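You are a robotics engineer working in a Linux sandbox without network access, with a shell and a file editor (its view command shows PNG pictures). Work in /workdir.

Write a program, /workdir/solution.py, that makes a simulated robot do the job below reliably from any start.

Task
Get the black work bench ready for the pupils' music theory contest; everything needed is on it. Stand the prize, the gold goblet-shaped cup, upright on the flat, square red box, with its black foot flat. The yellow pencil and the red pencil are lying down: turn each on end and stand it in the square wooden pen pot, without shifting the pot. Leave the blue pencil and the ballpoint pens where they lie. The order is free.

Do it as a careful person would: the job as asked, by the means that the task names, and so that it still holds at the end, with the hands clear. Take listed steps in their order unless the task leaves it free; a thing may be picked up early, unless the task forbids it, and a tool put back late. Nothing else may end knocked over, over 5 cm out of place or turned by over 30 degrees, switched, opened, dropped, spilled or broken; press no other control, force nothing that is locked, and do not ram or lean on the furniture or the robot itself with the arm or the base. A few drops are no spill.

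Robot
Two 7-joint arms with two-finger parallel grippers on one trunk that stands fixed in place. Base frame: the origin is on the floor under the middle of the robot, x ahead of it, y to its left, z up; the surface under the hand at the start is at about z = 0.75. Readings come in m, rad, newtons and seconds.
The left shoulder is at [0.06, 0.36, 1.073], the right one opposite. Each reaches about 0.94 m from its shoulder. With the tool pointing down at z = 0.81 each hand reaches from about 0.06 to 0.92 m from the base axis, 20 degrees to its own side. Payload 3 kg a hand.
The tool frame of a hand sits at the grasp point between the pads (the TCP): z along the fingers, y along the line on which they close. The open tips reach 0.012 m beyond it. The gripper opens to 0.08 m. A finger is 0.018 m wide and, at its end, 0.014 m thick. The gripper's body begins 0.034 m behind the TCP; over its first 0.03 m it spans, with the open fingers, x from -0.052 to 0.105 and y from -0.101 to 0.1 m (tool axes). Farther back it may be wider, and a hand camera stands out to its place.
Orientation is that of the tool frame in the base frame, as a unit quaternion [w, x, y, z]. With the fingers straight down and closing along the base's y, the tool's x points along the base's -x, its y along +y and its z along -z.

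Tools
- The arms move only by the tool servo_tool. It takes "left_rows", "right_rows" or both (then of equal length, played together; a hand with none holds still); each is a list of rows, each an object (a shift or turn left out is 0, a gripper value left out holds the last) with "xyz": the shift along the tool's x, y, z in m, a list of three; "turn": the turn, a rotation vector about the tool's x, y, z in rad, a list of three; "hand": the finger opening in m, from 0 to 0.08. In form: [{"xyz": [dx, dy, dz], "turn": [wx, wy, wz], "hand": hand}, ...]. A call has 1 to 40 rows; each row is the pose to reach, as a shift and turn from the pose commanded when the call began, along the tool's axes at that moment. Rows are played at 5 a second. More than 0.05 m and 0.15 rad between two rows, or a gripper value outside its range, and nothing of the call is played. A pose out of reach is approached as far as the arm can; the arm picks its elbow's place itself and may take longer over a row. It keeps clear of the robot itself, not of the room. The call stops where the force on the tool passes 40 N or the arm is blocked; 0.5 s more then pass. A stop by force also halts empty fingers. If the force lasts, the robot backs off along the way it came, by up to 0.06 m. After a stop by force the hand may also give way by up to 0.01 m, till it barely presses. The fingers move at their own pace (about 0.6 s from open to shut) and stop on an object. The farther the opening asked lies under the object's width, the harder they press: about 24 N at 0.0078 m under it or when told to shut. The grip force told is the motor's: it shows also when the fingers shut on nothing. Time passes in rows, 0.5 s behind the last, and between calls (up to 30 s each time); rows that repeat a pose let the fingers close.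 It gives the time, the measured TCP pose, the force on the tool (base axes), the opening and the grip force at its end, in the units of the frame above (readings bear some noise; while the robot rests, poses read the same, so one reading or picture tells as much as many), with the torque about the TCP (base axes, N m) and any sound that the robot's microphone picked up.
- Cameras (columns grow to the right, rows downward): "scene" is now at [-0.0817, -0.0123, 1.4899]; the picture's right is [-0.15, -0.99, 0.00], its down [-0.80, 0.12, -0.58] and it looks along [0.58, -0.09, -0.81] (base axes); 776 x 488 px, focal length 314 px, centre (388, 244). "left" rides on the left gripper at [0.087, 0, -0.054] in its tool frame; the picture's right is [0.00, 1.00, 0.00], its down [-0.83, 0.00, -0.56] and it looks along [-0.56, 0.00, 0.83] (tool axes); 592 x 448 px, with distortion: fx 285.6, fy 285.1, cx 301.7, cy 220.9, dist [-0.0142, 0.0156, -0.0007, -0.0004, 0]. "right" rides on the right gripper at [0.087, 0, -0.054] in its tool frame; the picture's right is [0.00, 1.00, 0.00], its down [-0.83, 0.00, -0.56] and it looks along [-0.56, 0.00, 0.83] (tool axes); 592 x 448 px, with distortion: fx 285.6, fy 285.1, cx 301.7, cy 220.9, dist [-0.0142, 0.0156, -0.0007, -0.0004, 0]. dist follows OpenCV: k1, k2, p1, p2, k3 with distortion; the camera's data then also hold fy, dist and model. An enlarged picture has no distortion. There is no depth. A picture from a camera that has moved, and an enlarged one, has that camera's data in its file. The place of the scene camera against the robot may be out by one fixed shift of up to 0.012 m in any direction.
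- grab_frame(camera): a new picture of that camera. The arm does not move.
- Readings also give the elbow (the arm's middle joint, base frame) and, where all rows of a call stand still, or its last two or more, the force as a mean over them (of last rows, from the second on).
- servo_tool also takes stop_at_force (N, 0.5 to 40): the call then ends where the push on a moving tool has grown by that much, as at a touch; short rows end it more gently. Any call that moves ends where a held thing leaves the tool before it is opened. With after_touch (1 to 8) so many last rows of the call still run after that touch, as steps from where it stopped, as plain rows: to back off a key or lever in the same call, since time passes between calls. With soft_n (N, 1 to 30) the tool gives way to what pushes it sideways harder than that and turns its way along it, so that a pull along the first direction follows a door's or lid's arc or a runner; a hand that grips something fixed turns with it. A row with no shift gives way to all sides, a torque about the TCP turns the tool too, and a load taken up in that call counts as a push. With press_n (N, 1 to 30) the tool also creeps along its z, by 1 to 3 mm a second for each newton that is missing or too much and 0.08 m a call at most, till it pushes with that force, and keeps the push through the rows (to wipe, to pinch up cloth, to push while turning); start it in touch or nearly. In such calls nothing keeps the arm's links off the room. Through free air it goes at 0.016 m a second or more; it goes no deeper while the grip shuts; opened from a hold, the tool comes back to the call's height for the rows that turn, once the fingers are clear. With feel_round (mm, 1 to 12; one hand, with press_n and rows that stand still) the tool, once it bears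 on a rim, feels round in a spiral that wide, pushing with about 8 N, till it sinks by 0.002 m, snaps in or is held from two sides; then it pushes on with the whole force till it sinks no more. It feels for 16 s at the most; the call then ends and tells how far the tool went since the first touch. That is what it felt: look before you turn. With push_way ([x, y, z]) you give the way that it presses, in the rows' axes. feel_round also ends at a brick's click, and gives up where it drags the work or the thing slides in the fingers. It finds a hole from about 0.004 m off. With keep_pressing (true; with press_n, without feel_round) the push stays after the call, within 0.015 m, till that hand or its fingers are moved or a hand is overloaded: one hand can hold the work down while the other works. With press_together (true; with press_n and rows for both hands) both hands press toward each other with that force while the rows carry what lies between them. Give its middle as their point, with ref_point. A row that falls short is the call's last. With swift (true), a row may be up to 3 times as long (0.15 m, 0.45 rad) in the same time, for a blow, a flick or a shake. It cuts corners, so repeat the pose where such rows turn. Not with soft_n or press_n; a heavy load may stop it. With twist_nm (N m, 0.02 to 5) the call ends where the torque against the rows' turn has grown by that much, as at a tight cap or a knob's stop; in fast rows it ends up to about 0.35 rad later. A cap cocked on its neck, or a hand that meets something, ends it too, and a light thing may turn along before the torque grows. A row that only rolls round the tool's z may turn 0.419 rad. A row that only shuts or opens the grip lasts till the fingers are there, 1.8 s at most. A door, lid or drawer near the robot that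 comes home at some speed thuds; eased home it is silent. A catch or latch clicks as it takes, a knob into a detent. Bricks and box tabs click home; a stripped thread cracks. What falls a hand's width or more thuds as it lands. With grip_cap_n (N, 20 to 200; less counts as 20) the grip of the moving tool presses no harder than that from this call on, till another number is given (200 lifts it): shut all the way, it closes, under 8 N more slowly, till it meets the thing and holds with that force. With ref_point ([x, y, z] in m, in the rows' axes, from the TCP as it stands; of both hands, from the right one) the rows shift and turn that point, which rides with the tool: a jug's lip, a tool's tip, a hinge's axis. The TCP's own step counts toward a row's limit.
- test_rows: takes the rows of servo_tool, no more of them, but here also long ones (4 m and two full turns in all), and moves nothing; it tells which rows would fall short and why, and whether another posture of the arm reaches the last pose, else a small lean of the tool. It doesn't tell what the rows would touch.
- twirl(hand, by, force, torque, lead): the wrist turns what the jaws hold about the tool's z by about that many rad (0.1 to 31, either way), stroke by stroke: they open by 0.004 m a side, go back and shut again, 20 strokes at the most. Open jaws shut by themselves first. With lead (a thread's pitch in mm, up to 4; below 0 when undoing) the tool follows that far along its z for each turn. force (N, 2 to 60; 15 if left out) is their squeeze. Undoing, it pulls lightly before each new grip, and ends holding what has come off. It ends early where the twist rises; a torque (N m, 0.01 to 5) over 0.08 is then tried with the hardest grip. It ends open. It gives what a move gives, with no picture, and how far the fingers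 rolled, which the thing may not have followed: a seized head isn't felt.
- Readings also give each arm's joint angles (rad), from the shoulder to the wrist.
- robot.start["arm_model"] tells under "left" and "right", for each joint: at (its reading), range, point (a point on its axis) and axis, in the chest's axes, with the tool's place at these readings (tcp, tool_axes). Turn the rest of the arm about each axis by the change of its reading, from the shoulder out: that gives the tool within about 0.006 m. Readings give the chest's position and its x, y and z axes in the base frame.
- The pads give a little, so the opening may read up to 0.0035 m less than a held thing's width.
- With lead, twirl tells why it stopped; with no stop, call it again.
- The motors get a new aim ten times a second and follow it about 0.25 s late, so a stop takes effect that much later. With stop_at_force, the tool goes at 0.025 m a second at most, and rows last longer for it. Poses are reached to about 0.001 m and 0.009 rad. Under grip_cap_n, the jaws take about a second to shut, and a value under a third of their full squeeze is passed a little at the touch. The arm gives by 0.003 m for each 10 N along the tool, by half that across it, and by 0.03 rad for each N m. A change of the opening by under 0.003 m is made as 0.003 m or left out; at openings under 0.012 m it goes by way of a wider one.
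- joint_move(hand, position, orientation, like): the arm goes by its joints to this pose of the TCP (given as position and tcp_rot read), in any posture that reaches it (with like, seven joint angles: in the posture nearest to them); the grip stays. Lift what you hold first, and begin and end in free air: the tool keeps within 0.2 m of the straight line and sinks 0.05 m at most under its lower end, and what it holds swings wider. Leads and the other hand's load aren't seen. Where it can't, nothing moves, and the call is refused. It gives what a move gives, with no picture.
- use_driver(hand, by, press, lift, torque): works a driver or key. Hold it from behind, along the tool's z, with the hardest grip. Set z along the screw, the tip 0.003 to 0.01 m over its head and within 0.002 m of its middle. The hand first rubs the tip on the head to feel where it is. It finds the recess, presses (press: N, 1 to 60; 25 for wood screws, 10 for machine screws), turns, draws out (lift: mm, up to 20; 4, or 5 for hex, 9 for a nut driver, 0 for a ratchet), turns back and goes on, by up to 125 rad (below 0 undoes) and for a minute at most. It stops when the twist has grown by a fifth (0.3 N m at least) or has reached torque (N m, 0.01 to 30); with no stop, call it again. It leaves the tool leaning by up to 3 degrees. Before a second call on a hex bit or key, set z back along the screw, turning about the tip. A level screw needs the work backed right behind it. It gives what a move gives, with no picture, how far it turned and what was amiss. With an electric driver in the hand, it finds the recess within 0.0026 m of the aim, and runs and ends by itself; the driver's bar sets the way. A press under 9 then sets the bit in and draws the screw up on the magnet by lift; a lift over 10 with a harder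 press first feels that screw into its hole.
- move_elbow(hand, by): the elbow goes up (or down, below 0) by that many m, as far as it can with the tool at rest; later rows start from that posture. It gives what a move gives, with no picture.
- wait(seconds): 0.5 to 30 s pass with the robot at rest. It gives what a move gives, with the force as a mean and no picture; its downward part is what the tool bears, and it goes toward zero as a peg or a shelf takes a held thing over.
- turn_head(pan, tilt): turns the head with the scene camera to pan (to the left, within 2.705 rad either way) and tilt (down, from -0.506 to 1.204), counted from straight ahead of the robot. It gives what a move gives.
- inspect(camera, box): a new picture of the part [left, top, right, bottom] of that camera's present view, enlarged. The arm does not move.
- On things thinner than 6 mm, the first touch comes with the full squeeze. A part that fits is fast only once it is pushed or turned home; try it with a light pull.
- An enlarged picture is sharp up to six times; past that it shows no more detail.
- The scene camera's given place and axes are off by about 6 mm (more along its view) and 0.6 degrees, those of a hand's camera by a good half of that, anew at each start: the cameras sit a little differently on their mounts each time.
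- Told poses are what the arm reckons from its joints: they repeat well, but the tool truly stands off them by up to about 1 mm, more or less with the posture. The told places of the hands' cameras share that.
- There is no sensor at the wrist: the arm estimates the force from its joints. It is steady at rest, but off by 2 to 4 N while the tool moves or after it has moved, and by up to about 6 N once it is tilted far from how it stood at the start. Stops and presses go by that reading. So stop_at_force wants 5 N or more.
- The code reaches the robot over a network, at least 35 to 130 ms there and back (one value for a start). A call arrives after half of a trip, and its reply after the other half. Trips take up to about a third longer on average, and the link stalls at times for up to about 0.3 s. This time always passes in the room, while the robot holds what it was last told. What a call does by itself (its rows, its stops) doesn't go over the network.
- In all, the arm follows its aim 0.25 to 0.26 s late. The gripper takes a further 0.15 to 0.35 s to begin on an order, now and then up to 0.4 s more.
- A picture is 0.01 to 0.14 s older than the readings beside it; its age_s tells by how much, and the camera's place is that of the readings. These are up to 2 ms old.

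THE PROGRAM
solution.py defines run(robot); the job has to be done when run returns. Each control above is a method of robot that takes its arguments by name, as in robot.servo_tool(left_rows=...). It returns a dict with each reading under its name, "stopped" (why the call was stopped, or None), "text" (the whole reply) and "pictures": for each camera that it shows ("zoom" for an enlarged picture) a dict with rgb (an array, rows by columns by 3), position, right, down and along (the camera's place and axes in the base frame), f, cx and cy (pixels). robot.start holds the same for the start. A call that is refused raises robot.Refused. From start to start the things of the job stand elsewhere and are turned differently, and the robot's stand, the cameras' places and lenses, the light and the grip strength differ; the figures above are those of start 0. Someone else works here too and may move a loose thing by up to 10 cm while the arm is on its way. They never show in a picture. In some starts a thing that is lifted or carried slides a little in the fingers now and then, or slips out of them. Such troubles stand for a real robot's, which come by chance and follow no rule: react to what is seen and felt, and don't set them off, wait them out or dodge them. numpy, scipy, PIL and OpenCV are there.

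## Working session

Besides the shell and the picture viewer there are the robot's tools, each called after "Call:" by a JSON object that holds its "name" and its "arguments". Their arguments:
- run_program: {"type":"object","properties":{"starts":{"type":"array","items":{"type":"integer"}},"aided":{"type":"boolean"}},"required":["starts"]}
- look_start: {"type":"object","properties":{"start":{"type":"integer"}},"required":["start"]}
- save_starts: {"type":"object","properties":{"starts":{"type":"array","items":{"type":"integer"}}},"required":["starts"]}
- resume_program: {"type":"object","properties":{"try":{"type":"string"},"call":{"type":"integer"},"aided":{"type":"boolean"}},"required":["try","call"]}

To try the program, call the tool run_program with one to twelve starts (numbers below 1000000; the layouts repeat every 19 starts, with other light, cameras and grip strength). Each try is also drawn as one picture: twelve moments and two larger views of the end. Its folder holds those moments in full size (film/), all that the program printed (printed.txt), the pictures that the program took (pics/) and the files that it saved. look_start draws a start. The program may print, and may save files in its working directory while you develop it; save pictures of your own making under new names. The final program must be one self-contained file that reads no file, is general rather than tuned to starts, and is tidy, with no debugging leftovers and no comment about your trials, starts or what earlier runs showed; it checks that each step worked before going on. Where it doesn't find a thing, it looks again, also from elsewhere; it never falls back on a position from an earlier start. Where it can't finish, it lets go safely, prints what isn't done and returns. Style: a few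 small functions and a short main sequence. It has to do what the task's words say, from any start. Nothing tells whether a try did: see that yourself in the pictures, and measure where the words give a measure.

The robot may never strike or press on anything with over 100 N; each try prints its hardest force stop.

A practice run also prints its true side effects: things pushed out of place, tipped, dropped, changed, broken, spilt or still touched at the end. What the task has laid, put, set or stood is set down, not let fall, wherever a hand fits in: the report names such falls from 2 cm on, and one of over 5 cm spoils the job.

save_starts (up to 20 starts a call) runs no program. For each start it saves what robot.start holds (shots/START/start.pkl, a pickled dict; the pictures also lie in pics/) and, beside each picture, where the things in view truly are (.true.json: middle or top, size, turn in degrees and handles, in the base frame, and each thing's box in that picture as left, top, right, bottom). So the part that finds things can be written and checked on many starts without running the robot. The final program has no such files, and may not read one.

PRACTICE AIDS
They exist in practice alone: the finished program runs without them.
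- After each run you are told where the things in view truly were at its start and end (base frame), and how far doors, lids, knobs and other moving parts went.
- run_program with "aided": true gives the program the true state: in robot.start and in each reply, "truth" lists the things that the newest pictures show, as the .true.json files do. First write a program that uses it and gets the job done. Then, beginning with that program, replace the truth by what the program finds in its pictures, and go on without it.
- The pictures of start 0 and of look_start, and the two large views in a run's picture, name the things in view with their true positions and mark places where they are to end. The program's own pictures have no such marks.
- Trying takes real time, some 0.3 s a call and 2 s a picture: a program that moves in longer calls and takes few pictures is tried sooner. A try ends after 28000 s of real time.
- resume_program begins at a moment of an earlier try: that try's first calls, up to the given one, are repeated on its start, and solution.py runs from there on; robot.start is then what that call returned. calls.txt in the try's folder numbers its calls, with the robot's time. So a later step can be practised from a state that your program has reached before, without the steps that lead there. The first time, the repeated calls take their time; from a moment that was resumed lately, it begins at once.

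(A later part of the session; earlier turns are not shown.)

```bash
cd /workdir; cat dev/p2_pictures.py dev/p3_find.py
```

```text
# ---------------------------------------------------------------- pictures and their calibration

def band(x, low, high, soft):
    return np.clip(np.minimum(x - low, high - x) / soft + 0.5, 0, 1)


def colour_maps(picture):
    """How much each pixel of the white-balanced picture looks like each thing."""
    rgb = cv2.GaussianBlur(picture.astype(np.float32) / 255, (0, 0), 0.7)
    greys = rgb[(rgb.max(2) > 0.08) & (rgb.max(2) < 0.5) & (rgb.min(2) > 0.65 * rgb.max(2))]
    if len(greys) > 500:
        rgb /= np.median(greys / greys.mean(1, keepdims=True), 0)
    hue, sat, val = cv2.split(cv2.cvtColor(rgb, cv2.COLOR_RGB2HSV))
    maps = {name: band((hue + 180) % 360 - 180, *hues, 5) * band(sat, *sats, 0.12) * np.minimum(sat * val / chroma, 1)
            for name, (hues, sats, chroma) in COLOURS.items()}
    return dict(maps, grey=rgb.mean(2), warm=(rgb[..., 0] - rgb[..., 2]) / (rgb[..., 0] + rgb[..., 2] + 0.15),
                clutter=np.maximum(sat * val / 0.15, (val - np.median(val)) / 0.35))


class View:
    """An undistorted picture with its camera's pose."""

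    def __init__(self, camera, picture, error):
        self.camera, self.maps = camera, colour_maps(picture["rgb"])
        self.f, self.centre = picture["f"], np.array([picture["cx"], picture["cy"]]) - 0.5
        self.told = np.array(picture["position"]), np.array([picture[k] for k in ("right", "down", "along")])
        self.correct(error)

    def correct(self, error):
        """Allow for a mounting error: a shift and a turn in the camera's own axes."""
        self.origin = self.told[0] + error[:3] @ self.told[1]
        self.axes = Rot.from_rotvec(error[3:]).as_matrix() @ self.told[1]

    def project(self, points):
        local = (points - self.origin) @ self.axes.T
        return local[..., :2] / np.maximum(local[..., 2:], 1e-3) * self.f + self.centre

    def rays(self, pixels):
        return unit((pixels - self.centre) / self.f @ self.axes[:2] + self.axes[2])

    def at_height(self, pixels, z):
        rays = self.rays(pixels)
        return self.origin + rays * ((z - self.origin[2]) / rays[:, 2])[..., None]

    def read(self, name, pixels):
        """Values of a map at pixels; NaN outside the picture."""
        rows = pixels.astype(np.float32).reshape(-1, pixels.shape[-2], 2)
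        return cv2.remap(self.maps[name], rows, None, cv2.INTER_LINEAR, borderValue=np.nan).reshape(pixels.shape[:-1])

    def sample(self, name, points):
        return self.read(name, self.project(points))


def bench_grid(step, height):
    x, y = np.meshgrid(np.arange(0.25, 1.05, step), np.arange(-0.62, 0.5, step))
    return np.dstack([x, y, np.full_like(x, BENCH + height)])


def cluttered(views, plane):
    """Where most views show something else than bare bench."""
    votes = np.array([view.sample("clutter", plane) for view in views])
    return (votes > 0.5).sum(0) > 0.68 * np.isfinite(votes).sum(0)


def from_above(view, plane):
    """The fine detail of a picture laid on a plane, and where the picture covers the plane."""
    top = view.sample("grey", plane)
    covered, top = np.uint8(np.isfinite(top)), cv2.GaussianBlur(np.nan_to_num(top), (0, 0), 1.0)
    detail = top - cv2.GaussianBlur(top, (0, 0), 8)
    detail /= np.sqrt(cv2.GaussianBlur(detail ** 2, (0, 0), 12)) + 0.02
    return np.uint8(np.clip(128 + 50 * detail, 0, 255)), cv2.erode(covered, np.ones((21, 21)))


def matches(views):
    """For each pair of views, the pixels that show the same details, and which of them are bare bench."""
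    plane = bench_grid(0.001, 0.008)
    bare = cv2.dilate(np.uint8(cluttered(views, plane)), np.ones((41, 41))) == 0
    for (a, top_a, cover_a), (b, top_b, cover_b) in combinations([(v, *from_above(v, plane)) for v in views], 2):
        here = cv2.goodFeaturesToTrack(top_a, 300, 0.03, 8, mask=cover_a & cover_b, blockSize=7)
        if here is None:
            continue
        there, _, error = cv2.calcOpticalFlowPyrLK(top_a, top_b, here, None, winSize=(17, 17), maxLevel=2)
        back = cv2.calcOpticalFlowPyrLK(top_b, top_a, there, None, winSize=(17, 17), maxLevel=2)[0]
        good = (distance(back, here)[:, 0] < 0.3) & (error[:, 0] < 16)
        points = [plane[0, 0] + 0.001 * cells[good, 0] @ np.eye(2, 3) for cells in (here, there)]
        yield a, a.project(points[0]), b, b.project(points[1]), bare.T[tuple(here[good, 0].astype(int).T)]


def match_errors(a, pixels_a, b, pixels_b, bare):
    """How far the rays of matched pixels miss each other; for bare bench also on the bench's plane."""
    gaps = unit(np.cross(a.rays(pixels_a), b.rays(pixels_b))) @ (b.origin - a.origin)
    return np.r_[gaps, (a.at_height(pixels_a, BENCH) - b.at_height(pixels_b, BENCH))[bare, :2].ravel()]


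def calibrate(views):
    """The mounting error of each camera: the one that makes the rays of matched details meet."""
    pairs, cameras = list(matches(views)), sorted({view.camera for view in views})
    usual = np.array([0.004, 0.004, 0.008, 0.008, 0.008, 0.008])

    def misfit(x, scale):
        for view in views:
            view.correct(x.reshape(-1, 6)[cameras.index(view.camera)] * usual)
        errors = np.concatenate([match_errors(*pair) for pair in pairs]) / scale
        return np.r_[np.sign(errors) * np.sqrt(np.log1p(errors ** 2)), x]

    x = np.zeros(6 * len(cameras))
    for scale in (0.003, 0.0006):
        x = least_squares(misfit, x, args=[scale], ftol=1e-5).x
    return dict(zip(cameras, x.reshape(-1, 6) * usual))


# ---------------------------------------------------------------- finding things

# a body's colour and its convex parts, each with the weight of its outline
LOOKS = {"pot": ("wood", [(block(POT_HALF, 0, POT_H, 0.07), 1)]),
         "box": ("red", [(block(BOX_HALF, 0, BOX_H, 0.07), 1)]),
         "cup": ("gold", [(rings((CUP_R, 0), (0.0305, -0.078), (0.006, -0.1)), 0.7),
                          (rings((0.0055, -0.1), (0.0055, -0.155)), 0.15),
                          (rings((0.0055, -0.155), (0.02, -0.165)), 0.15)])}
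# which of a body's six numbers a fit may change, and how readily
SLIDING, TURNING, FREE = np.array([[1, 1, 0, 0, 0, 0], [1, 1, 0, 0, 0, 20], [1, 1, 1, 15, 15, 0]])


def climb(score, x, steps):
    """The parameters near x with the best score; those whose step is 0 stay as they are."""
    moves = np.diag(steps)[np.nonzero(steps)]
    options = {"initial_simplex": np.eye(len(moves) + 1, len(moves), -1), "xatol": 0.05, "fatol": 2e-3}
    best = minimize(lambda k: -score(x + k @ moves), np.zeros(len(moves)), method="Nelder-Mead", options=options)
    return x + best.x @ moves


def contrast(corners, view, colour, reach):
    """How much more of a colour lies within reach inside a convex outline than outside it."""
    hull = cv2.convexHull(view.project(corners).astype(np.float32))[:, 0].astype(float)
    hull = np.vstack([hull, hull[:1]])
    length = np.r_[0, np.cumsum(distance(hull[1:], hull[:-1]))]
    edge = np.column_stack([np.interp(np.linspace(0, length[-1], 121), length, hull[:, k]) for k in (0, 1)])
    along = np.diff(edge, axis=0)
    out = unit(along[:, ::-1] * [1, -1]) * max(1.5, reach * view.f / distance(corners[0], view.origin))
    values = view.read(colour, edge[:-1] + along / 2 + np.linspace(-1, 1, 6)[:, None, None] * out)
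    return np.nansum(values[:3].mean(0) - values[3:].mean(0)) / 120


def outline_fits(parts, body, views, colour, reach):
    parts = [(placed(corners, body), weight) for corners, weight in parts]
    return np.array([sum(weight * contrast(part, view, colour, reach) for part, weight in parts) for view in views])


def refine(parts, body, freedom, views, colour, reach):
    """Fit a body's outline to the views, the near ones above all."""
    weights = np.array([0.4 / distance(view.origin, body[:3]) for view in views])
    return climb(lambda b: weights @ outline_fits(parts, b, views, colour, reach), body, freedom * reach)


def polish(name, body, freedom, views):
    """The exact pose of a body that is roughly known, and how well each view shows it."""
    colour, parts = LOOKS[name]
    for channel, reach in ((colour, 0.008), ("warm", 0.004), ("warm", 0.002)):
        body = refine(parts, body, freedom, views, channel, reach)
    return body, outline_fits(parts, body, views, colour, 0.008)


def search(name, views, postures, freedom, near=None):
    """Like polish, from a search in each (height, rotation) over the whole bench or near a place."""
    colour, (main, *_), guesses = *LOOKS[name], []
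    inside = np.random.default_rng(0).dirichlet(np.full(len(main[0]), 2 / len(main[0])), 30) @ main[0]
    for height, rotation in postures:
        spots = bench_grid(0.012, height).reshape(-1, 3)
        spots = spots if near is None else spots[distance(spots[:, :2], near[:2]) < 0.13]
        points = spots[:, None] + Rot.from_rotvec(rotation).apply(inside)
        cover = np.nansum([view.sample(colour, points) for view in views], (0, 2))
        for _ in range(3):
            spot = spots[cover.argmax()]
            cover[distance(spots, spot) < 0.06] = -1
            guesses.append(np.r_[spot, rotation])
        guesses += [] if near is None else [np.r_[near[:2], spot[2], rotation]]

    def fit(body):
        return outline_fits([main], body, views, colour, 0.02).sum()

    guesses = sorted(guesses, key=fit)[-5 if near is None else -2:]
    best = max((refine([main], body, freedom, views, colour, 0.015) for body in guesses), key=fit)
    return polish(name, best, freedom, views)


def shown(fits, views=2):
    """Whether one view shows a thing clearly, and so many at least in part."""
    return max(fits) > 0.35 and sorted(fits)[-views] > 0.15


def find_square(name, views, last):
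    """The pot or the box, near where it was last seen or else anywhere."""
    if last is not None:
        body, fits = search(name, views, [(0, last[3:]), (0, last[3:] + 0.8 * UP)], TURNING, near=last)
        if shown(fits, views=1):
            return body
    body, fits = search(name, views, [(0, 0 * UP), (0, 0.8 * UP)], TURNING)
    return body if shown(fits) else None


def find_cup(views, last, held):
    """The middles of the cup's rim and of its sole, whether it stands, lies or is held."""
    def ends(body):
        return placed(np.outer([0, -CUP_H], UP), body)

    if held:
        body, fits = polish("cup", body_along(last), FREE, views)
        return ends(body) if shown(1.5 * fits) else None
    upright = [(CUP_H + level, 0 * UP) for level in (0, BOX_H)]
    if last is not None:
        body, fits = search("cup", views, upright, SLIDING, near=last[0])
        if fits.mean() > 0.24:
            return ends(body)
    fallen = [(height, angle * np.array([np.cos(way), np.sin(way), 0]))
              for height, angle in ((0.036, 1.55), (0.15, 0.85)) for way in np.arange(8) * np.pi / 4]
    body, fits = search("cup", views, upright, SLIDING)
    other, other_fits = search("cup", views, fallen + upright, FREE)
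    if fits.sum() < 0.8 * other_fits.sum():
        body, fits = other, other_fits
    return ends(body) if shown(1.2 * fits) else None


def stripe(ends, view, colour):
    """How much of each segment (..., 2, 3) is a stripe of a colour, with a bonus where that ends with it."""
    axis, ticks = np.diff(ends, axis=-2), np.r_[-0.04, -0.02, -0.007, 0.007, 0.02, 0.04]
    points = ends[..., :1, :] + np.r_[np.linspace(0.02, 0.98, 30), ticks, 1 - ticks][:, None] * axis
    side = unit(np.cross(axis, points - view.origin))
    left, *on, right = (view.sample(colour, points + d * side) for d in (-0.008, -0.003, 0, 0.003, 0.008))
    values = np.mean(on, 0) - np.maximum(left, right)
    steps = values[..., 30:].reshape(*values.shape[:-1], 2, 6) @ np.sign(ticks) / 3
    return np.nansum(values[..., :30], -1) / 30 + 0.12 * np.nansum(steps, -1)


def slender_patches(view, colour):
    """The pixels at both ends of the longest slender patches of a colour."""
    patches = []
    for outline in cv2.findContours(np.uint8(view.maps[colour] > 0.4), cv2.RETR_EXTERNAL, cv2.CHAIN_APPROX_NONE)[0]:
        middle = outline[:, 0].mean(0)
        axes = np.linalg.svd(outline[:, 0] - middle, full_matrices=False)[2]
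        spread = (outline[:, 0] - middle) @ axes.T
        if np.ptp(spread[:, 0]) > max(12, 2.5 * np.ptp(spread[:, -1])):
            patches.append(middle + np.outer([spread[:, 0].min(), spread[:, 0].max()], axes[0]))
    return sorted(patches, key=lambda ends: -distance(*ends))[:5]


def find_pencil(colour, views, last, held):
    """Both ends of a pencil's paint, whether it lies, stands or is held."""
    def fit(ends):
        low = ends[..., 2].min(-1) - BENCH
        sunk, afloat = np.maximum(0, -low), 0 if held else np.clip(low - 0.03, 0, 0.06)
        return sum(stripe(ends, view, colour) for view in views) - 50 * sunk - 2 * len(views) * afloat

    def whole(ends):
        return ends.mean(0) + np.outer([-PAINT / 2, PAINT / 2], unit(ends[1] - ends[0]))

    def slid(ends):
        options = ends + np.linspace(-0.6, 0.6, 57)[:, None, None] * (ends[1] - ends[0])
        return options[fit(options).argmax()]

    def settled(ends):
        return whole(climb(lambda x: fit(whole(x.reshape(2, 3))), ends.ravel(), [0.003] * 6).reshape(2, 3))

    heights, guesses = lattice([BENCH] * 2, [ABOVE_ALL] * 2, 0.006), [] if last is None else [slid(settled(last))]
    for view, patch in ((view, patch) for view in views for patch in slender_patches(view, colour)):
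        pieces = view.at_height(patch, heights)
        pieces = pieces[distance(pieces[:, 0], pieces[:, 1]) < PAINT + CONE]
        guesses += [slid(whole(pieces[fit(pieces).argmax()]))] if len(pieces) else []
    if guesses:
        ends = settled(slid(settled(max(guesses, key=fit))))
        if shown([1.5 * stripe(ends, view, colour) for view in views]):
            return np.maximum(ends[np.argsort(-ends[:, 2])], [-np.inf, -np.inf, BENCH + 0.0035])
    return None


def find(name, views, last=None, held=False):
    """A thing's place in these views, or None."""
    if name == "cup":
        return find_cup(views, last, held)
    return find_square(name, views, last) if name in LOOKS else find_pencil(name, views, last, held)
```

```bash
cd /workdir; cat dev/p4_robot.py; cat dev/wrap.py dev/build.sh; ls runs | tail -30
```

```text
# ---------------------------------------------------------------- the robot

class Arm:
    """One arm. Its moves raise Retry where they end otherwise than asked."""

    def __init__(self, robot, side):
        self.robot, self.side, self.reading = robot, side, robot.start
        self.sign, self.posture = 1 if side == "left" else -1, self.read("joint angles").tolist()
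        self.load = self.load_ends = self.picked_at = None

    def read(self, name):
        return np.array(self.reading[f"{self.side}_{name}"])

    def pose_of(self, position, rotation):
        """A pose, with its yaw within the range of this wrist."""
        yaw, roll, pitch = rotation.as_euler("ZXY", degrees=True)
        return np.r_[position, (yaw + 180 + 50 * self.sign) % 360 - 180 - 50 * self.sign, -pitch % 360 - 180, roll]

    @property
    def pose(self):
        return self.pose_of(self.read("position"), Rot.from_quat(np.roll(self.read("tcp_rot"), -1)))

    def viewpoint(self, number):
        return VIEWPOINTS[number] * [1, self.sign, 1, self.sign, 1, 1]

    def rows(self, poses):
        """Poses as rows, counted from where the hand is."""
        here, back = self.pose[:3], attitude(self.pose).inv()
        return {f"{self.side}_rows": [{"xyz": back.apply(pose[:3] - here).tolist(),
                                       "turn": (back * attitude(pose)).as_rotvec().tolist()} for pose in poses]}

    def reaches(self, *poses):
        """Whether the arm could go through these poses from where it is."""
        legs = [np.linspace(a, b, 5)[1:] for a, b in zip((self.pose, *poses), poses)]
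        try:
            return "fall short" not in self.robot.test_rows(**self.rows(np.vstack(legs)))["text"]
        except self.robot.Refused:
            return False

    def play(self, poses, **options):
        """Play poses as rows, and tell why they were stopped, if they were."""
        for first in range(0, len(poses), 40):
            try:
                self.reading = self.robot.servo_tool(**self.rows(poses[first:first + 40]), **options)
            except self.robot.Refused as refusal:
                raise Retry(refusal)
            if self.reading["stopped"]:
                return self.reading["stopped"]
        require(distance(self.pose[:3], poses[-1, :3]) < 0.006, f"the {self.side} hand fell short")
        return None

    def move(self, *poses, pace=1.0):
        """Move through poses, starting and ending gently."""
        path = np.vstack([self.pose, *poses])
        legs = np.maximum(distance(path[1:, :3], path[:-1, :3]) / 0.03, distance(path[1:, 3:], path[:-1, 3:]) / 7)
        if legs.sum() > 0.04:
            marks, count = np.r_[0, np.cumsum(legs)], int(legs.sum() / pace) + 3
            steps = np.cumsum([min(k + 1, count - k, 3) for k in range(count)])
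            ticks = steps / steps[-1] * marks[-1]
            stopped = self.play(np.column_stack([np.interp(ticks, marks, part) for part in path.T]))
            require(not stopped, stopped)

    def creep(self, goal, step):
        """Go to a pose, ever more slowly, and tell whether something was in the way; a touch has to be felt twice."""
        for _ in range(6):
            start = self.pose
            to_go = np.linspace(1, 0, int(distance(start[:3], goal[:3]) / step) + 4)[1:] ** 1.6
            stopped = self.play(goal + np.outer(to_go, start - goal), stop_at_force=7)
            require(not stopped or "force on the tool" in stopped, stopped)
            if not stopped or distance(self.pose[:3], start[:3]) < 0.002:
                break
        return bool(stopped)

    def descend(self, goal):
        self.creep(goal, 0.005)
        require(distance(self.pose[:3], goal[:3]) < 0.004, f"something is in the way of the {self.side} hand", Cramped)

    def touch_down(self, depth):
        return self.creep(raised(self.pose, -depth), 0.0015)

    def shape(self):
        """The hand with what it holds, as points in the tool's axes."""
        hand = hand_shape(float(self.read("grip_width")))
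        return np.vstack([hand, solid(self.load, self.load_ends)]) if self.load else hand

    def route(self, goal, floor):
        """The straight way to a pose or above it, raised wherever a part would be below floor(points)."""
        shape, start = self.shape(), self.pose
        steps = max(distance(start[:3], goal[:3]) / 0.01, distance(start[3:], goal[3:]) / 4)
        path = np.linspace(start, goal, int(steps) + 2)
        for pose in path:
            points = in_base(shape, pose)
            pose[2] += max(0, (floor(points) - points[:, 2]).max())
        ticks = np.arange(len(path))
        path[:, 2] = (path[:, 2] - 0.01 * np.maximum(0, np.abs(ticks - ticks[:, None]) - 1)).max(1)
        return path

    def travel(self, goal):
        """Up, across above everything, and down."""
        self.move(*self.route(goal, lambda points: ABOVE_ALL), goal)

    def carry(self, goal, relief, margin=0.012):
        """Go to a pose or above it, with the hand and its load just clear of all that stands on the way."""
        path = self.route(goal, lambda points: np.maximum(relief.under(points, margin), BENCH + margin))
        self.move(*path, pace=0.6 if self.load == "cup" else 1.0)

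    def fingers(self, opening):
        self.reading = self.robot.servo_tool(**{f"{self.side}_rows": [{"hand": opening}] * 2})
        self.load = None

    def grasp(self, name, ends):
        opening, self.widths = (CUP_GRIP, (CUP_GRIP + 0.003, 0.076)) if name == "cup" else (0.0, (0.003, 0.011))
        self.fingers(opening)
        self.load, self.load_ends, self.picked_at = name, in_hand(ends, self.pose), self.pose
        require(self.holding, f"the {self.side} hand got no good hold", Cramped)

    @property
    def holding(self):
        return self.load and self.widths[0] < self.read("grip_width") < self.widths[1]

    def release(self):
        self.fingers(OPEN if self.load == "cup" else PENCIL_RELEASE)

    def put_back(self, relief):
        """Set down whatever is still held where it came from."""
        if self.holding:
            with suppress(Retry):
                self.carry(self.picked_at, relief, margin=0.04)
            with suppress(Retry):
                self.creep(np.r_[self.pose[:2], self.picked_at[2] - 0.002, self.pose[3:]], 0.004)
        if self.load:
            self.release()

    def park(self):
        """Rise, and go out of the way in the arm's first posture."""
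        goal = self.viewpoint(-1)
        with suppress(Retry):
            self.travel(np.r_[self.pose[:2], max(self.pose[2], 1.12), self.pose[3:]])
        with suppress(self.robot.Refused):
            self.reading = self.robot.joint_move(hand=self.side, position=goal[:3].tolist(), like=self.posture,
                                                 orientation=np.roll(attitude(goal).as_quat(), 1).tolist())
        with suppress(Retry):
            self.travel(goal)


class Rig:
    """Both arms, the three cameras, and where the things were last seen."""

    def __init__(self, robot):
        self.robot, self.left, self.right = robot, Arm(robot, "left"), Arm(robot, "right")
        self.errors = dict.fromkeys(("scene", "left", "right"), np.zeros(6))
        self.places, self.clutter, self.tried, self.attempts = {}, None, [], dict.fromkeys(THINGS, 0)
        robot.turn_head(pan=0.0, tilt=0.8)

    def view(self, camera):
        """A new, enlarged picture: all that a hand's camera sees, or the scene camera's part with the bench."""
        first = self.robot.start["pictures"][camera]
        box = [0, 0, *first["rgb"].shape[1::-1]]
        if camera == "scene":
            box = np.int_([first["cx"], first["cy"]] * 2 + first["f"] * np.array([-0.6, -0.42, 0.6, 0.33])).tolist()
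        return View(camera, self.robot.inspect(camera=camera, box=box)["pictures"]["zoom"], self.errors[camera])

    def place(self, name):
        require(name in self.places, f"{THINGS[name]} is not in view")
        return self.places[name]

    def penalty(self, pose):
        """The cost of trying a pose like those that have not helped."""
        return 8 * sum(distance(pose[:3], other[:3]) < 0.01 and abs(pose[3] - other[3]) < 20 for other in self.tried)

    def look(self, *names, held=None, also=()):
        """Find these things anew without moving, and also some others if they are in view."""
        views = [self.view(camera) for camera in self.errors]
        for name in (*names, *also):
            found = find(name, views, self.places.get(name), name == held)
            require(found is not None or name in also, f"{THINGS[name]} is not in view")
            if found is not None:
                self.places[name] = found

    def look_at_load(self, arm, target):
        """See how the load sits in the hand, and where its target is."""
        self.places[arm.load] = expected = in_base(arm.load_ends, arm.pose)
        self.look(arm.load, target, held=arm.load)
        ends = nearest_first(self.places[arm.load], expected[0])
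        require(distance(ends[0], arm.pose[:3]) < 0.06, f"{THINGS[arm.load]} is not in the hand")
        arm.load_ends = in_hand(ends, arm.pose)

    def take_stock(self, views):
        found = {name: find(name, views, self.places.get(name)) for name in THINGS}
        self.places = {name: place for name, place in found.items() if place is not None}

    def map_clutter(self, views):
        """Note where anything else lies about: that counts as 3 cm high, or as 1 cm where it is as thin as a pencil."""
        plane, self.clutter = bench_grid(Relief.CELL, 0.004), np.empty((0, 3))
        unknown = self.relief().under(plane.reshape(-1, 3), 0.006) < BENCH
        mask = cluttered(views, plane) & unknown.reshape(plane.shape[:2])
        plane[..., 2] = BENCH + 0.01 + 0.02 * cv2.dilate(cv2.erode(np.uint8(mask), np.ones((7, 7))), np.ones((13, 13)))
        self.clutter = plane[mask]

    def relief(self, but=None, over=-1.0):
        """The relief of everything but one thing, as far as it is over some height."""
        points = np.vstack([self.clutter] + [solid(name, place) for name, place in self.places.items() if name != but])
        return Relief(points[points[:, 2] > BENCH + over])

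    def overview(self):
        """Find everything anew, with the hands out of the way."""
        self.left.park()
        self.right.park()
        self.take_stock([self.view(camera) for camera in self.errors])

    def survey(self):
        """Look from many sides, and calibrate the cameras on these pictures."""
        views = []
        self.left.park()
        self.right.park()
        for arm in (self.left, self.right):
            for number in range(len(VIEWPOINTS)):
                with suppress(Retry):
                    arm.travel(arm.viewpoint(number))
                views.append(self.view(arm.side))
        views.append(self.view("scene"))
        self.errors.update(calibrate(views))
        self.take_stock(views)
        self.map_clutter(views)

    def line_up(self, arm, target, plan, height):
        """Bring the load to a height above the pose that plan() gives, till a new look at it and its target agrees."""
        goal = plan()
        for _ in range(5):
            arm.carry(raised(goal, height), self.relief(but=arm.load))
            self.look_at_load(arm, target)
            goal, before = plan(), goal
            if distance(goal[:3], before[:3]) < 0.01 and distance(goal[3:], before[3:]) < 6:
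                arm.move(raised(goal, height))
                return goal
        raise Retry("the looks do not agree")




# ======================= development wrapper =======================
import pickle as _pk, time as _time, traceback as _tb
_log = open('log.txt', 'w')
_pics = []; _now = [0.0]
np.set_printoptions(precision=4, suppress=True, linewidth=220)
def _L(*a):
    _log.write(' '.join(map(str, a)) + '\n'); _log.flush()
_print = print
def print(*a):
    _print('%.0fs' % _now[0], *[str(x)[:110] for x in a]); _L('PRINT', *a)
class _Proxy:
    def __init__(s, robot): s._r = robot; s.start = robot.start; s.Refused = robot.Refused; s.n = 0
    def __getattr__(s, name):
        def call(**kw):
            try: r = getattr(s._r, name)(**kw)
            except s.Refused as e:
                _L('REFUSED', name, str(e)[:200]); raise
            s.n += 1; _now[0] = r.get('t', _now[0])
            th = r.get('truth') or []
            th = [t for t in th if 'centre' in t and t['name'] in ('pencil', 'cup trophy', 'medal box', 'pen pot')]
            if name == 'inspect':
                p = dict(r['pictures']['zoom']); p.update(cam=kw['camera'], truth=th, n=s.n)
                p['png'] = cv2.imencode('.png', p.pop('rgb'))[1]; _pics.append(p)
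            elif name == 'test_rows':
                _L(s.n, 'test', len(kw.get('left_rows', [])), r['text'][:170].replace('\n', ' ') if 'fall short' in r['text'] else 'ok')
            else:
                for side in ('left', 'right'):
                    if side + '_rows' in kw or kw.get('hand') == side:
                        a = Arm(s, side); a.reading = r; p = a.pose
                        _L(s.n, '%.1f' % r['t'], side[0], len(kw.get(side + '_rows', [])), p[:3], np.round(p[3:], 1), 'F', r[side + '_force'], 'w', r[side + '_grip_width'],
                           r[side + '_finger_force'], 'q', np.round(r[side + '_joint angles'], 1), kw.get('stop_at_force', ''), (r['stopped'] or '')[:110],
                           [l for l in r['text'].split('\n') if 'heard' in l or 'short' in l] or '')
            return r
        return call
_View0 = View.__init__
def _vinit(s, camera, picture, error):
    _View0(s, camera, picture, error); s.idx = len(_pics) - 1
View.__init__ = _vinit
_shown = shown; _fits = []
def shown(fits, views=2):
    _fits.append(fits); return _shown(fits, views)
_find = find
def find(name, views, last=None, held=False):
    _fits.clear(); t0 = _time.process_time(); thing = _find(name, views, last, held); dt = _time.process_time() - t0
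    f = '/'.join('%d' % (100 * f) for f in _fits[-1]) if _fits else ''
    if thing is None:
        _L('     see', views[-1].idx, name, 'NONE', f); return None
    key = {'pot': 'pen pot', 'box': 'medal box', 'cup': 'cup trophy'}.get(name, 'pencil')
    th = [t for v in views[-3:] for t in _pics[v.idx]['truth'] if t['name'] == key]
    if thing.ndim == 2: c = thing.mean(0); ex = 'lean %.0f hd %.0f' % (lean(thing), np.degrees(np.arctan2(*(thing[0] - thing[1])[1::-1])))
    else: c = thing[:3] + [0, 0, 0.045 if key == 'pen pot' else 0.017]; ex = 'yaw %.1f' % np.degrees(thing[5])
    e = ''
    if th:
        t = min(th, key=lambda t: np.linalg.norm(c - t['centre']))
        e = 'ERR %s %d/%d' % (np.round((c - t['centre']) * 1000), t['yaw'], t['tilt'])
    _L('     see', views[-1].idx, name, c, ex, f, e, '%.1fs' % dt)
    return thing
_cal = calibrate; _errs = []
def calibrate(views):
    e = _cal(views); _errs.append((len(_pics), e)); _L('CAL', {c: np.round(x * 1000).astype(int).tolist() for c, x in e.items()}); return e
_run = run
def run(robot):
    t0 = _time.process_time(); px = _Proxy(robot)
    try:
        _run(px)
    except Exception:
        _L(_tb.format_exc()); raise
    finally:
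        _pk.dump((_pics, _errs), open('p.pkl', 'wb')); _L('cpu', _time.process_time() - t0, 'calls', px.n, 'pics', len(_pics))
#!/bin/bash
cd /workdir; cat dev/p1_head.py dev/p2_pictures.py dev/p3_find.py dev/p4_robot.py dev/p5_task.py > dev/prog.py
cat dev/prog.py "$@" > solution.py; python3 -m py_compile solution.py; wc -l dev/prog.py
027_start123
028_start124
028_start125
028_start126
028_start127
028_start128
028_start129
028_start130
028_start131
028_start132
029_start5001
029_start5002
029_start5003
029_start5004
029_start5005
029_start5006
029_start5007
029_start5008
030_start70011
030_start70012
030_start70013
030_start70014
030_start70015
030_start70016
030_start70017
030_start70018
030_start70019
030_start70020
031_start70016
031_start70020
```

```bash
cd /workdir; ls runs/031_start70020; cat runs/031_start70020/printed.txt; grep -n "see\|PRINT" runs/031_start70020/log.txt | grep -v "box\|cup" | cut -c1-170 | head -150
```

```text
calls.txt
film
film.png
log.txt
p.pkl
pics
printed.txt
solution.py
167s While placing the red pencil: stopped in row 9 (left hand): the held thing left the tool; the commanded pose i
264s While placing the red pencil: the red pencil is not seen in its place
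326s While placing the red pencil: stopped in row 5 (left hand): the held thing left the tool; the commanded pose i
424s While placing the red pencil: the red pencil is not seen in its place
497s While placing the red pencil: stopped in row 11 (left hand): the held thing left the tool; the commanded pose 
596s While placing the red pencil: the red pencil is not seen in its place
688s All in place.
15:     see 8 pot [0.5886 0.0832 0.795 ] yaw 90.1 69/61/60/58/70/35/48/41/75  0.6s
18:     see 8 yellow [0.7724 0.2024 0.7536] lean 90 hd -6 113/153/148/142/121/0/152/90/153  1.9s
19:     see 8 red [0.7705 0.168  0.7537] lean 90 hd -2 148/162/154/162/158/110/139/99/157  1.6s
27:     see 14 pot [0.5893 0.083  0.795 ] yaw 89.7 78/50/32  0.1s
44:     see 23 pot [0.5891 0.0841 0.795 ] yaw 88.5 70/62/19  0.1s
47:     see 23 yellow [0.7732 0.202  0.7539] lean 90 hd -6 154/148/116  0.4s
48:     see 23 red [0.7714 0.1677 0.7537] lean 90 hd 177 158/165/122  0.3s
54:     see 26 yellow [0.7725 0.2021 0.7535] lean 90 hd -6 147/153/117  0.5s
55:     see 26 pot [0.5873 0.0788 0.795 ] yaw 89.6 81/0/32  0.1s
58:     see 29 yellow [0.7707 0.2011 0.7544] lean 89 hd -8 55/149/102  0.4s
59:     see 29 pot [0.5874 0.0789 0.795 ] yaw 89.7 80/0/38  0.1s
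65:     see 32 yellow [0.6144 0.1066 0.9401] lean 5 hd 48 133/126/121  0.4s
66:     see 32 pot [0.5885 0.0818 0.795 ] yaw 90.5 83/11/25  0.1s
77:     see 35 pot [0.5884 0.0838 0.795 ] yaw 178.6 66/52/23  0.1s
80:     see 35 yellow [0.6261 0.1156 0.8307] lean 4 hd 78 145/51/8  0.4s
81:     see 35 red [0.7713 0.1677 0.7537] lean 90 hd -3 162/167/116  0.4s
87:     see 38 red [0.7719 0.1675 0.7535] lean 90 hd -3 163/166/147  0.3s
88:     see 38 pot [0.5869 0.0789 0.795 ] yaw 179.8 74/1/26  0.1s
91:     see 41 red [0.7702 0.1672 0.7535] lean 90 hd 177 48/165/108  0.4s
92:     see 41 pot [0.5863 0.0787 0.795 ] yaw 179.8 72/0/30  0.1s
98:PRINT While placing the red pencil: stopped in row 9 (left hand): the held thing left the tool; the commanded pose is now the measured one
112:     see 50 pot [0.5883 0.0833 0.795 ] yaw 179.5 63/48/56/48/60/22/46/22/69  0.2s
115:     see 50 yellow [0.6225 0.1145 0.844 ] lean 9 hd 38 140/107/83/72/149/84/0/-33/118  2.1s
116:     see 50 red [0.7409 0.1766 0.7539] lean 90 hd 9 151/139/142/162/136/92/108/86/154  2.0s
123:     see 53 red [0.7411 0.1764 0.7535] lean 90 hd 10 153/156/145  0.3s
124:     see 53 pot [0.5878 0.0823 0.795 ] yaw 180.2 69/0/19  0.1s
127:     see 56 red [0.7417 0.1764 0.7535] lean 90 hd 9 151/139/145  0.4s
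128:     see 56 pot [0.5877 0.0823 0.795 ] yaw 270.1 72/0/18  0.1s
134:     see 59 red [0.5593 0.1107 0.943 ] lean 4 hd 141 99/52/153  0.3s
135:     see 59 pot [0.5878 0.0787 0.795 ] yaw 360.3 70/0/32  0.1s
147:     see 62 pot [0.5883 0.0828 0.795 ] yaw 357.9 72/50/22  0.1s
150:     see 62 yellow [0.6196 0.1131 0.8311] lean 11 hd 33 121/72/-9  0.4s
151:     see 62 red [0.5779 0.0923 0.8172] lean 51 hd 136 83/68/0  0.3s
152:PRINT While placing the red pencil: the red pencil is not seen in its place
164:     see 71 pot [0.5887 0.0828 0.795 ] yaw 359.5 68/44/53/52/66/22/44/20/68  0.3s
167:     see 71 yellow [0.6227 0.1143 0.8436] lean 9 hd 38 134/109/79/72/148/86/0/-28/107  1.8s
168:     see 71 red [0.5766 0.0935 0.8174] lean 50 hd 135 114/116/103/63/115/80/79/0/78  1.7s
176:     see 74 red [0.5766 0.0948 0.8168] lean 49 hd 136 92/122/60  0.3s
177:     see 74 pot [0.5893 0.083  0.795 ] yaw 449.7 67/71/18  0.1s
180:     see 77 red [0.5771 0.0939 0.8151] lean 47 hd 136 87/150/62  0.4s
181:     see 77 pot [0.589  0.0822 0.795 ] yaw 449.2 54/62/19  0.1s
187:PRINT While placing the red pencil: stopped in row 5 (left hand): the held thing left the tool; the commanded pose is now the measured one
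203:     see 86 pot [0.5887 0.0828 0.795 ] yaw 540.1 67/43/52/50/61/20/43/19/65  0.2s
206:     see 86 yellow [0.6223 0.1141 0.8416] lean 9 hd 38 130/106/84/70/150/79/0/-27/101  2.1s
207:     see 86 red [0.5763 0.0937 0.817 ] lean 50 hd 135 120/122/107/65/111/75/81/0/75  1.7s
214:     see 89 red [0.5771 0.0944 0.8159] lean 49 hd 136 92/115/69  0.3s
215:     see 89 pot [0.5894 0.0831 0.795 ] yaw 629.6 66/73/13  0.1s
218:     see 92 red [0.5768 0.0937 0.8154] lean 47 hd 136 88/150/69  0.3s
219:     see 92 pot [0.589  0.0823 0.795 ] yaw 629.5 53/65/15  0.1s
225:     see 95 red [0.561  0.1108 0.9383] lean 4 hd 154 115/79/125  0.3s
226:     see 95 pot [0.5887 0.0801 0.795 ] yaw 630.3 73/41/19  0.1s
238:     see 98 pot [0.5886 0.0834 0.795 ] yaw 629.4 72/53/21  0.1s
241:     see 98 yellow [0.62   0.1132 0.8307] lean 11 hd 35 119/76/-13  0.4s
242:     see 98 red [0.5777 0.092  0.8178] lean 52 hd 137 91/91/0  0.2s
243:PRINT While placing the red pencil: the red pencil is not seen in its place
256:     see 107 pot [0.5887 0.0827 0.795 ] yaw 630.5 70/45/54/54/65/18/42/21/68  0.2s
259:     see 107 yellow [0.6218 0.1143 0.8424] lean 9 hd 39 130/110/85/70/150/85/0/-30/106  1.7s
260:     see 107 red [0.5763 0.0929 0.8174] lean 51 hd 135 117/120/102/86/117/85/79/0/80  1.5s
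268:     see 110 red [0.5778 0.0916 0.8174] lean 52 hd 136 105/109/78  0.3s
269:     see 110 pot [0.5893 0.0826 0.795 ] yaw 719.8 66/72/16  0.1s
272:     see 113 red [0.5757 0.0934 0.8153] lean 48 hd 136 84/152/76  0.3s
273:     see 113 pot [0.5889 0.082  0.795 ] yaw 719.9 54/63/16  0.1s
279:     see 116 red [0.5612 0.1067 0.9388] lean 6 hd 119 100/114/129  0.3s
280:     see 116 pot [0.5888 0.0808 0.795 ] yaw 810.5 72/37/19  0.1s
284:PRINT While placing the red pencil: stopped in row 11 (left hand): the held thing left the tool; the commanded pose is now the measured one
300:     see 125 pot [0.589  0.0825 0.795 ] yaw 900.3 66/44/55/54/64/17/42/21/66  0.2s
303:     see 125 yellow [0.6224 0.1142 0.8423] lean 9 hd 39 136/110/78/71/149/84/0/-26/103  1.7s
304:     see 125 red [0.5767 0.0928 0.8168] lean 51 hd 135 123/120/103/85/120/90/78/0/80  1.9s
312:     see 128 red [0.5776 0.0917 0.8172] lean 51 hd 136 100/111/76  0.3s
313:     see 128 pot [0.5897 0.0827 0.795 ] yaw 900.2 65/72/13  0.1s
316:     see 131 red [0.5759 0.0935 0.8155] lean 48 hd 136 80/147/75  0.3s
317:     see 131 pot [0.5889 0.0823 0.795 ] yaw 900.0 52/61/15  0.1s
323:     see 134 red [0.5612 0.1097 0.9379] lean 4 hd 135 92/80/122  0.3s
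324:     see 134 pot [0.5882 0.0798 0.795 ] yaw 900.8 67/36/21  0.1s
336:     see 137 pot [0.5888 0.0855 0.795 ] yaw 896.0 53/52/14  0.1s
339:     see 137 yellow [0.6194 0.113  0.8306] lean 11 hd 36 118/76/-21  0.3s
340:     see 137 red [0.5779 0.0909 0.8182] lean 53 hd 136 90/86/0  0.3s
341:PRINT While placing the red pencil: the red pencil is not seen in its place
354:     see 146 pot [0.5878 0.0824 0.795 ] yaw 990.8 71/44/52/51/62/16/44/22/68  0.2s
357:     see 146 yellow [0.6214 0.1142 0.8431] lean 9 hd 39 127/114/86/72/148/87/0/-29/104  1.9s
358:     see 146 red [0.5747 0.0927 0.8175] lean 51 hd 135 117/114/101/86/115/91/84/0/80  1.6s
366:     see 149 red [0.5775 0.0911 0.8176] lean 52 hd 136 105/109/77  0.3s
367:     see 149 pot [0.589  0.0826 0.795 ] yaw 1080.6 66/72/18  0.1s
370:     see 152 red [0.5755 0.093  0.8157] lean 48 hd 136 87/148/74  0.3s
371:     see 152 pot [0.5889 0.082  0.795 ] yaw 1080.4 54/64/18  0.1s
377:     see 155 red [0.5614 0.1109 0.938 ] lean 5 hd 124 97/75/126  0.2s
378:     see 155 pot [0.5884 0.08   0.795 ] yaw 1171.0 68/33/22  0.1s
391:     see 158 pot [0.5864 0.079  0.795 ] yaw 1166.3 66/49/23  0.1s
394:     see 158 yellow [0.6194 0.1131 0.8308] lean 10 hd 38 120/77/-27  0.3s
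395:     see 158 red [0.5749 0.0909 0.8177] lean 51 hd 134 83/93/0  0.2s
396:PRINT All in place.
```

```bash
cd /workdir; cat dev/drop.py; echo ------; cat dev/drop2.py; echo -----; cat dev/pics.py; cat dev/show.sh; cat dev/story.py
```

```text
# ---- stress test: let pencils go on purpose, to exercise the recovery
import random as _random
_drops = {'yellow': 3, 'red': 3}; _rng = _random.Random()
_carry = Arm.carry
def _dcarry(self, goal, relief, margin=0.012):
    if self.load in _drops and _drops[self.load] and margin == 0.012:
        _drops[self.load] -= 1
        path = self.route(goal, lambda points: np.maximum(relief.under(points, margin), BENCH + margin))
        f = min(1.0, _rng.uniform(0.2, 1.2))
        self.move(*path[:max(2, int(f * len(path)))])
        _L('DROP', self.load, '%.2f' % f); self.fingers(0.02)
        raise Retry('dropped %.2f' % f)
    _carry(self, goal, relief, margin)
Arm.carry = _dcarry
_stock = Rig.take_stock
def _dstock(self, views):
    _stock(self, views)
    th = {}
    for v in views:
        for t in _pics[v.idx]['truth']:
            if t['name'] in ('pencil', 'pen pot'): th[tuple(t['centre'])] = t
    _L('TRUTH', ' '.join('%s(%.3f %.3f %.3f %d)' % (t['name'][-1], *t['centre'], t['yaw']) for t in th.values()))
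Rig.take_stock = _dstock
_print = lambda *a: None
------

# ---- stress test: lay the red pencil in awkward places, to exercise the recovery
_print = lambda *a: None
ATTEMPTS = 9; del JOBS['cup'], JOBS['yellow']
_scen = None; _carry = Arm.carry; _rig = [None]
def _dcarry(self, goal, relief, margin=0.012):
    global _scen
    rig = _rig[0]; p = rig.place('pot')[:3]
    if _scen is None:
        _scen = [(0.058, 0.044, -45, 0.85), (0.054, 0.0, -90, 0.85)] if p[0] > 0.6 else \
                [(0.175, 0.064, 2, 0.772), (0.048, 0.048, -45, 0.85), (0.054, 0.0, -90, 0.85)]
    if _scen and margin == 0.012:
        dx, dy, h, z = _scen.pop(0); c = np.r_[p[:2] + [dx, dy], z]
        d = np.array([np.cos(np.radians(h)), np.sin(np.radians(h)), 0])
        for s in (1, -1):
            ends = in_base(self.load_ends, self.pose); cur = ends[0] - ends[1]
            swing = np.degrees(np.arctan2(-s * d[1], -s * d[0]) - np.arctan2(cur[1], cur[0]))
            g = bringing(self, self.pose, self.load_ends, c + s * d * 0.07, -s * d, swing)
            if self.reaches(raised(self.pose, 0.2), raised(g, 0.15), g):
                self.travel(raised(g, 0.08)); self.creep(g, 0.005); break
        _L('DROP', dx, dy, h); self.fingers(0.016); self.move(raised(self.pose, 0.05))
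        raise Retry('laid %s %s %s' % (dx, dy, h))
    _carry(self, goal, relief, margin)
Arm.carry = _dcarry
_stock = Rig.take_stock
def _dstock(self, views):
    _stock(self, views); _rig[0] = self
    th = {}
    for v in views:
        for t in _pics[v.idx]['truth']:
            if t['name'] in ('pencil', 'pen pot'): th[tuple(t['centre'])] = t
    _L('TRUTH', ' '.join('%s(%.3f %.3f %.3f %d)' % (t['name'][-1], *t['centre'], t['yaw']) for t in th.values()))
Rig.take_stock = _dstock
-----
import pickle,cv2,numpy as np,sys
def load(run):
    P,E=pickle.load(open(f'/workdir/runs/{run}/p.pkl','rb'))
    for p in P: p['rgb']=cv2.imdecode(p['png'],1)
    return P,E
def views(run,idx,PE=None):
    import prog
    P,E=PE or load(run); out=[]
    for i in idx:
        e=[x for n,x in E if n<=i+9]; e=(e[-1] if e else E[0][1])
        out.append(prog.View(P[i]['cam'],P[i],e[P[i]['cam']]))
    return out
if __name__=='__main__':
    P,E=load(sys.argv[1]); ims=[cv2.resize(P[int(i)]['rgb'],(560,420),interpolation=cv2.INTER_AREA) for i in sys.argv[2:]]
    while len(ims)%3: ims.append(ims[0]*0)
    cv2.imwrite('/tmp/a.png',np.vstack([np.hstack(ims[k:k+3]) for k in range(0,len(ims),3)])[...,::-1])
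#!/bin/bash
# show.sh RUN FROM TO : condensed log
sed -n "$2,$3p" /workdir/runs/$1/log.txt | sed -E 's/ q \[[^]]*\]//; s/ +/ /g; s/\[ /[/g; s/ \]/]/g; s/stopped in row/row/; s/the force on the tool changed.*/TOUCH/; s/; the commanded pose.*//; s/0\.([0-9]{3})[0-9]/.\1/g' | cut -c1-170
import sys,re
# story.py RUN : one line per attempt
last={}; out=[]; grasp=''; tests=0
for n,l in enumerate(open(f'/workdir/runs/{sys.argv[1]}/log.txt'),1):
    l=re.sub(r'\[ +','[',re.sub(r' +',' ',l.strip())); l=re.sub(r'0\.(\d{3})\d',r'.\1',l)
    m=re.match(r'see (\d+) (yellow|red) (.*)',l)
    if m:
        f=re.search(r'(\d+/){8}\d+',m[3]) or 'NONE' in m[3]
        t=re.sub(r' (-?\d+/){2,}-?\d+','',m[3]); t=re.sub(r' [\d.]+s$','',t).replace('lean ','L').replace(' hd ',' h').replace('. ',' ').replace('.]',']')
        if f or m[2] not in last: last[m[2]]=m[1]+' '+t
    if ' test ' in l: tests+=1
    m=re.match(r'\d+ [\d.]+ l 2 (\[.*?\] \[.*?\]) F .* w (\.00[3-9]|0\.00[3-9]|\.010)',l)
    if m and not grasp: grasp=m[1]
    if l.startswith('DROP'): continue
    if l.startswith('PRINT'):
        who='yellow' if 'placing the yellow' in l else 'red' if 'placing the red' in l else None
        s=f"{who or ''} {last.get(who,'')} g{grasp} t{tests} -> {l.split(': ',1)[-1][:48]}"
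        if not out or out[-1][-30:]!=s[-30:] or grasp: print(n,s)
        out.append(s); grasp=''; tests=0
```

```bash
cd /workdir; dev/show.sh 031_start70020 128 152; dev/show.sh 031_start70020 60 80; python3 dev/pics.py 031_start70020 57 58 59 60 61 62
```

```text
 see 56 pot [.587 .082 0.795] yaw 270.1 72/0/18 0.1s
142 231.9 l 3 [.799 .185 .803] [9.6 -7.7 0.4] F [-2.8, 2.8, 1.5] w 0.02 0.1 
143 234.7 l 11 [.798 .185 0.763] [9.2 -7.9 -0.1] F [-2.1, 2.2, 2.0] w 0.02 0.2 7 
144 236.2 l 2 [.798 .185 0.763] [9.2 -8.4 -0.] F [-2.8, 2.1, 1.2] w 0.007 31.7 
145 test 12 ok
146 241.3 l 22 [.553 .123 .999] [-76.8 85.5 2.6] F [-2.0, 4.0, 0.7] w .006 31.7 
 see 59 red [.559 .110 0.943] lean 4 hd 141 99/52/153 0.3s
 see 59 pot [.587 .078 0.795] yaw 360.3 70/0/32 0.1s
150 test 12 ok
151 243.4 l 3 [.553 .119 0.999] [-75.4 86.3 2.8] F [-0.7, 3.9, 0.2] w .006 32.3 
152 248.3 l 20 [.553 .119 0.909] [-74.9 86.3 2.8] F [-2.8, 4.6, 1.4] w .006 32.1 7 
153 250.2 l 29 [.554 .119 .902] [-74.8 86.6 2.8] F [-4.0, 4.6, 1.9] w .006 32.0 7 row 6 (left hand): TOUCH
154 251.4 l 25 [.553 .119 .902] [-74.8 86.6 2.7] F [-2.5, 5.3, 0.5] w .006 32.4 7 row 3 (left hand): TOUCH
155 252.9 l 2 [.553 .119 .902] [-74.7 86.5 2.7] F [-2.2, 5.1, -0.2] w 0.036 0.0 
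156 254.9 l 7 [0.538 .177 .906] [-74.9 86.5 2.7] F [-1.8, 2.4, 0.3] w 0.036 0.1 
157 257.4 l 10 [.538 .176 1.1197] [-74.9 86.5 2.9] F [-2.2, 2.7, 0.9] w 0.036 0.1 
158 260.9 l 0 [.660 .359 1.1301] [-89.8 5.1 0.1] F [-2.7, 2.3, 0.2] w 0.036 0.2 
159 262.0 l 3 [.659 .359 1.1302] [-90.4 4.6 0.1] F [-1.8, 2.2, 2.3] w 0.036 0.1 
160 264.2 r 0 [0.66 -.360 1.1297] [90.1 5. 0.2] F [0.7, 0.2, 1.6] w .079 0.1 
 see 62 pot [.588 .082 0.795] yaw 357.9 72/50/22 0.1s
 see 62 box [0.606 -.103 0.767] yaw 238.4 41/32/49 0.1s
 see 62 cup [.604 -.104 0.885] lean 0 hd 0 0.1s
 see 62 yellow [.619 .113 .831] lean 11 hd 33 121/72/-9 0.4s
 see 62 red [.577 .092 .817] lean 51 hd 136 83/68/0 0.3s
PRINT While placing the red pencil: the red pencil is not seen in its place
68 106.7 l 3 [.713 .208 0.804] [-7.4 15.3 -0.2] F [-0.1, 1.9, 1.7] w 0.02 0.0 
69 109.5 l 11 [.713 .209 .764] [-7.8 14.8 -0.] F [-2.4, 3.7, -0.1] w 0.02 0.0 7 
70 110.9 l 2 [.713 0.209 .764] [-7.8 14.8 -0.] F [-2.9, 2.5, 2.7] w 0.007 32.1 
71 test 12 ok
72 116.4 l 24 [.614 .119 .999] [109.1 -77.8 3.8] F [-2.2, 3.2, 0.3] w 0.007 32.2 
 see 32 yellow [.614 .106 .940] lean 5 hd 48 133/126/121 0.4s
 see 32 pot [.588 .081 0.795] yaw 90.5 83/11/25 0.1s
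76 test 12 ok
77 118.6 l 3 [.617 .122 1.0031] [104.9 -77.9 3.4] F [-1.0, 2.9, 0.7] w 0.007 31.8 
78 123.7 l 21 [.616 .122 .912] [105.1 -77.5 3.3] F [-2.9, 4.4, 0.6] w 0.007 32.2 7 
79 127.9 l 29 [.616 .123 .883] [105.1 -77.5 3.3] F [-1.0, 4.1, 0.4] w 0.007 31.7 7 row 18 (left hand): TOUCH
80 129.2 l 10 [.616 .123 .883] [105.1 -77.5 3.3] F [-1.9, 4.8, 1.1] w 0.007 31.9 7 row 4 (left hand): TOUCH
81 130.5 l 2 [.616 .123 .883] [105.1 -77.5 3.3] F [-1.7, 4.6, 0.8] w 0.036 0.1 
82 132.3 l 6 [.601 .180 .896] [105.1 -77.4 3.3] F [-2.8, 1.8, 1.3] w 0.036 0.0 
83 134.8 l 10 [.601 .180 1.1198] [105.1 -77.2 3.3] F [-2.5, 2.4, -0.5] w 0.036 0.1 
84 139.1 l 0 [.660 .360 1.1297] [-89.9 4.9 0.1] F [-2.7, 1.1, 1.4] w 0.036 0.1 
85 140.8 r 0 [.659 -.359 1.1304] [90. 5. -0.2] F [0.7, 2.2, 0.8] w .079 0.1 
 see 35 pot [.588 .083 0.795] yaw 178.6 66/52/23 0.1s
 see 35 box [.605 -.103 0.767] yaw 238.7 41/31/47 0.1s
 see 35 cup [.603 -.104 0.885] lean 0 hd 0 0.1s
 see 35 yellow [.626 .115 .830] lean 4 hd 78 145/51/8 0.4s
```

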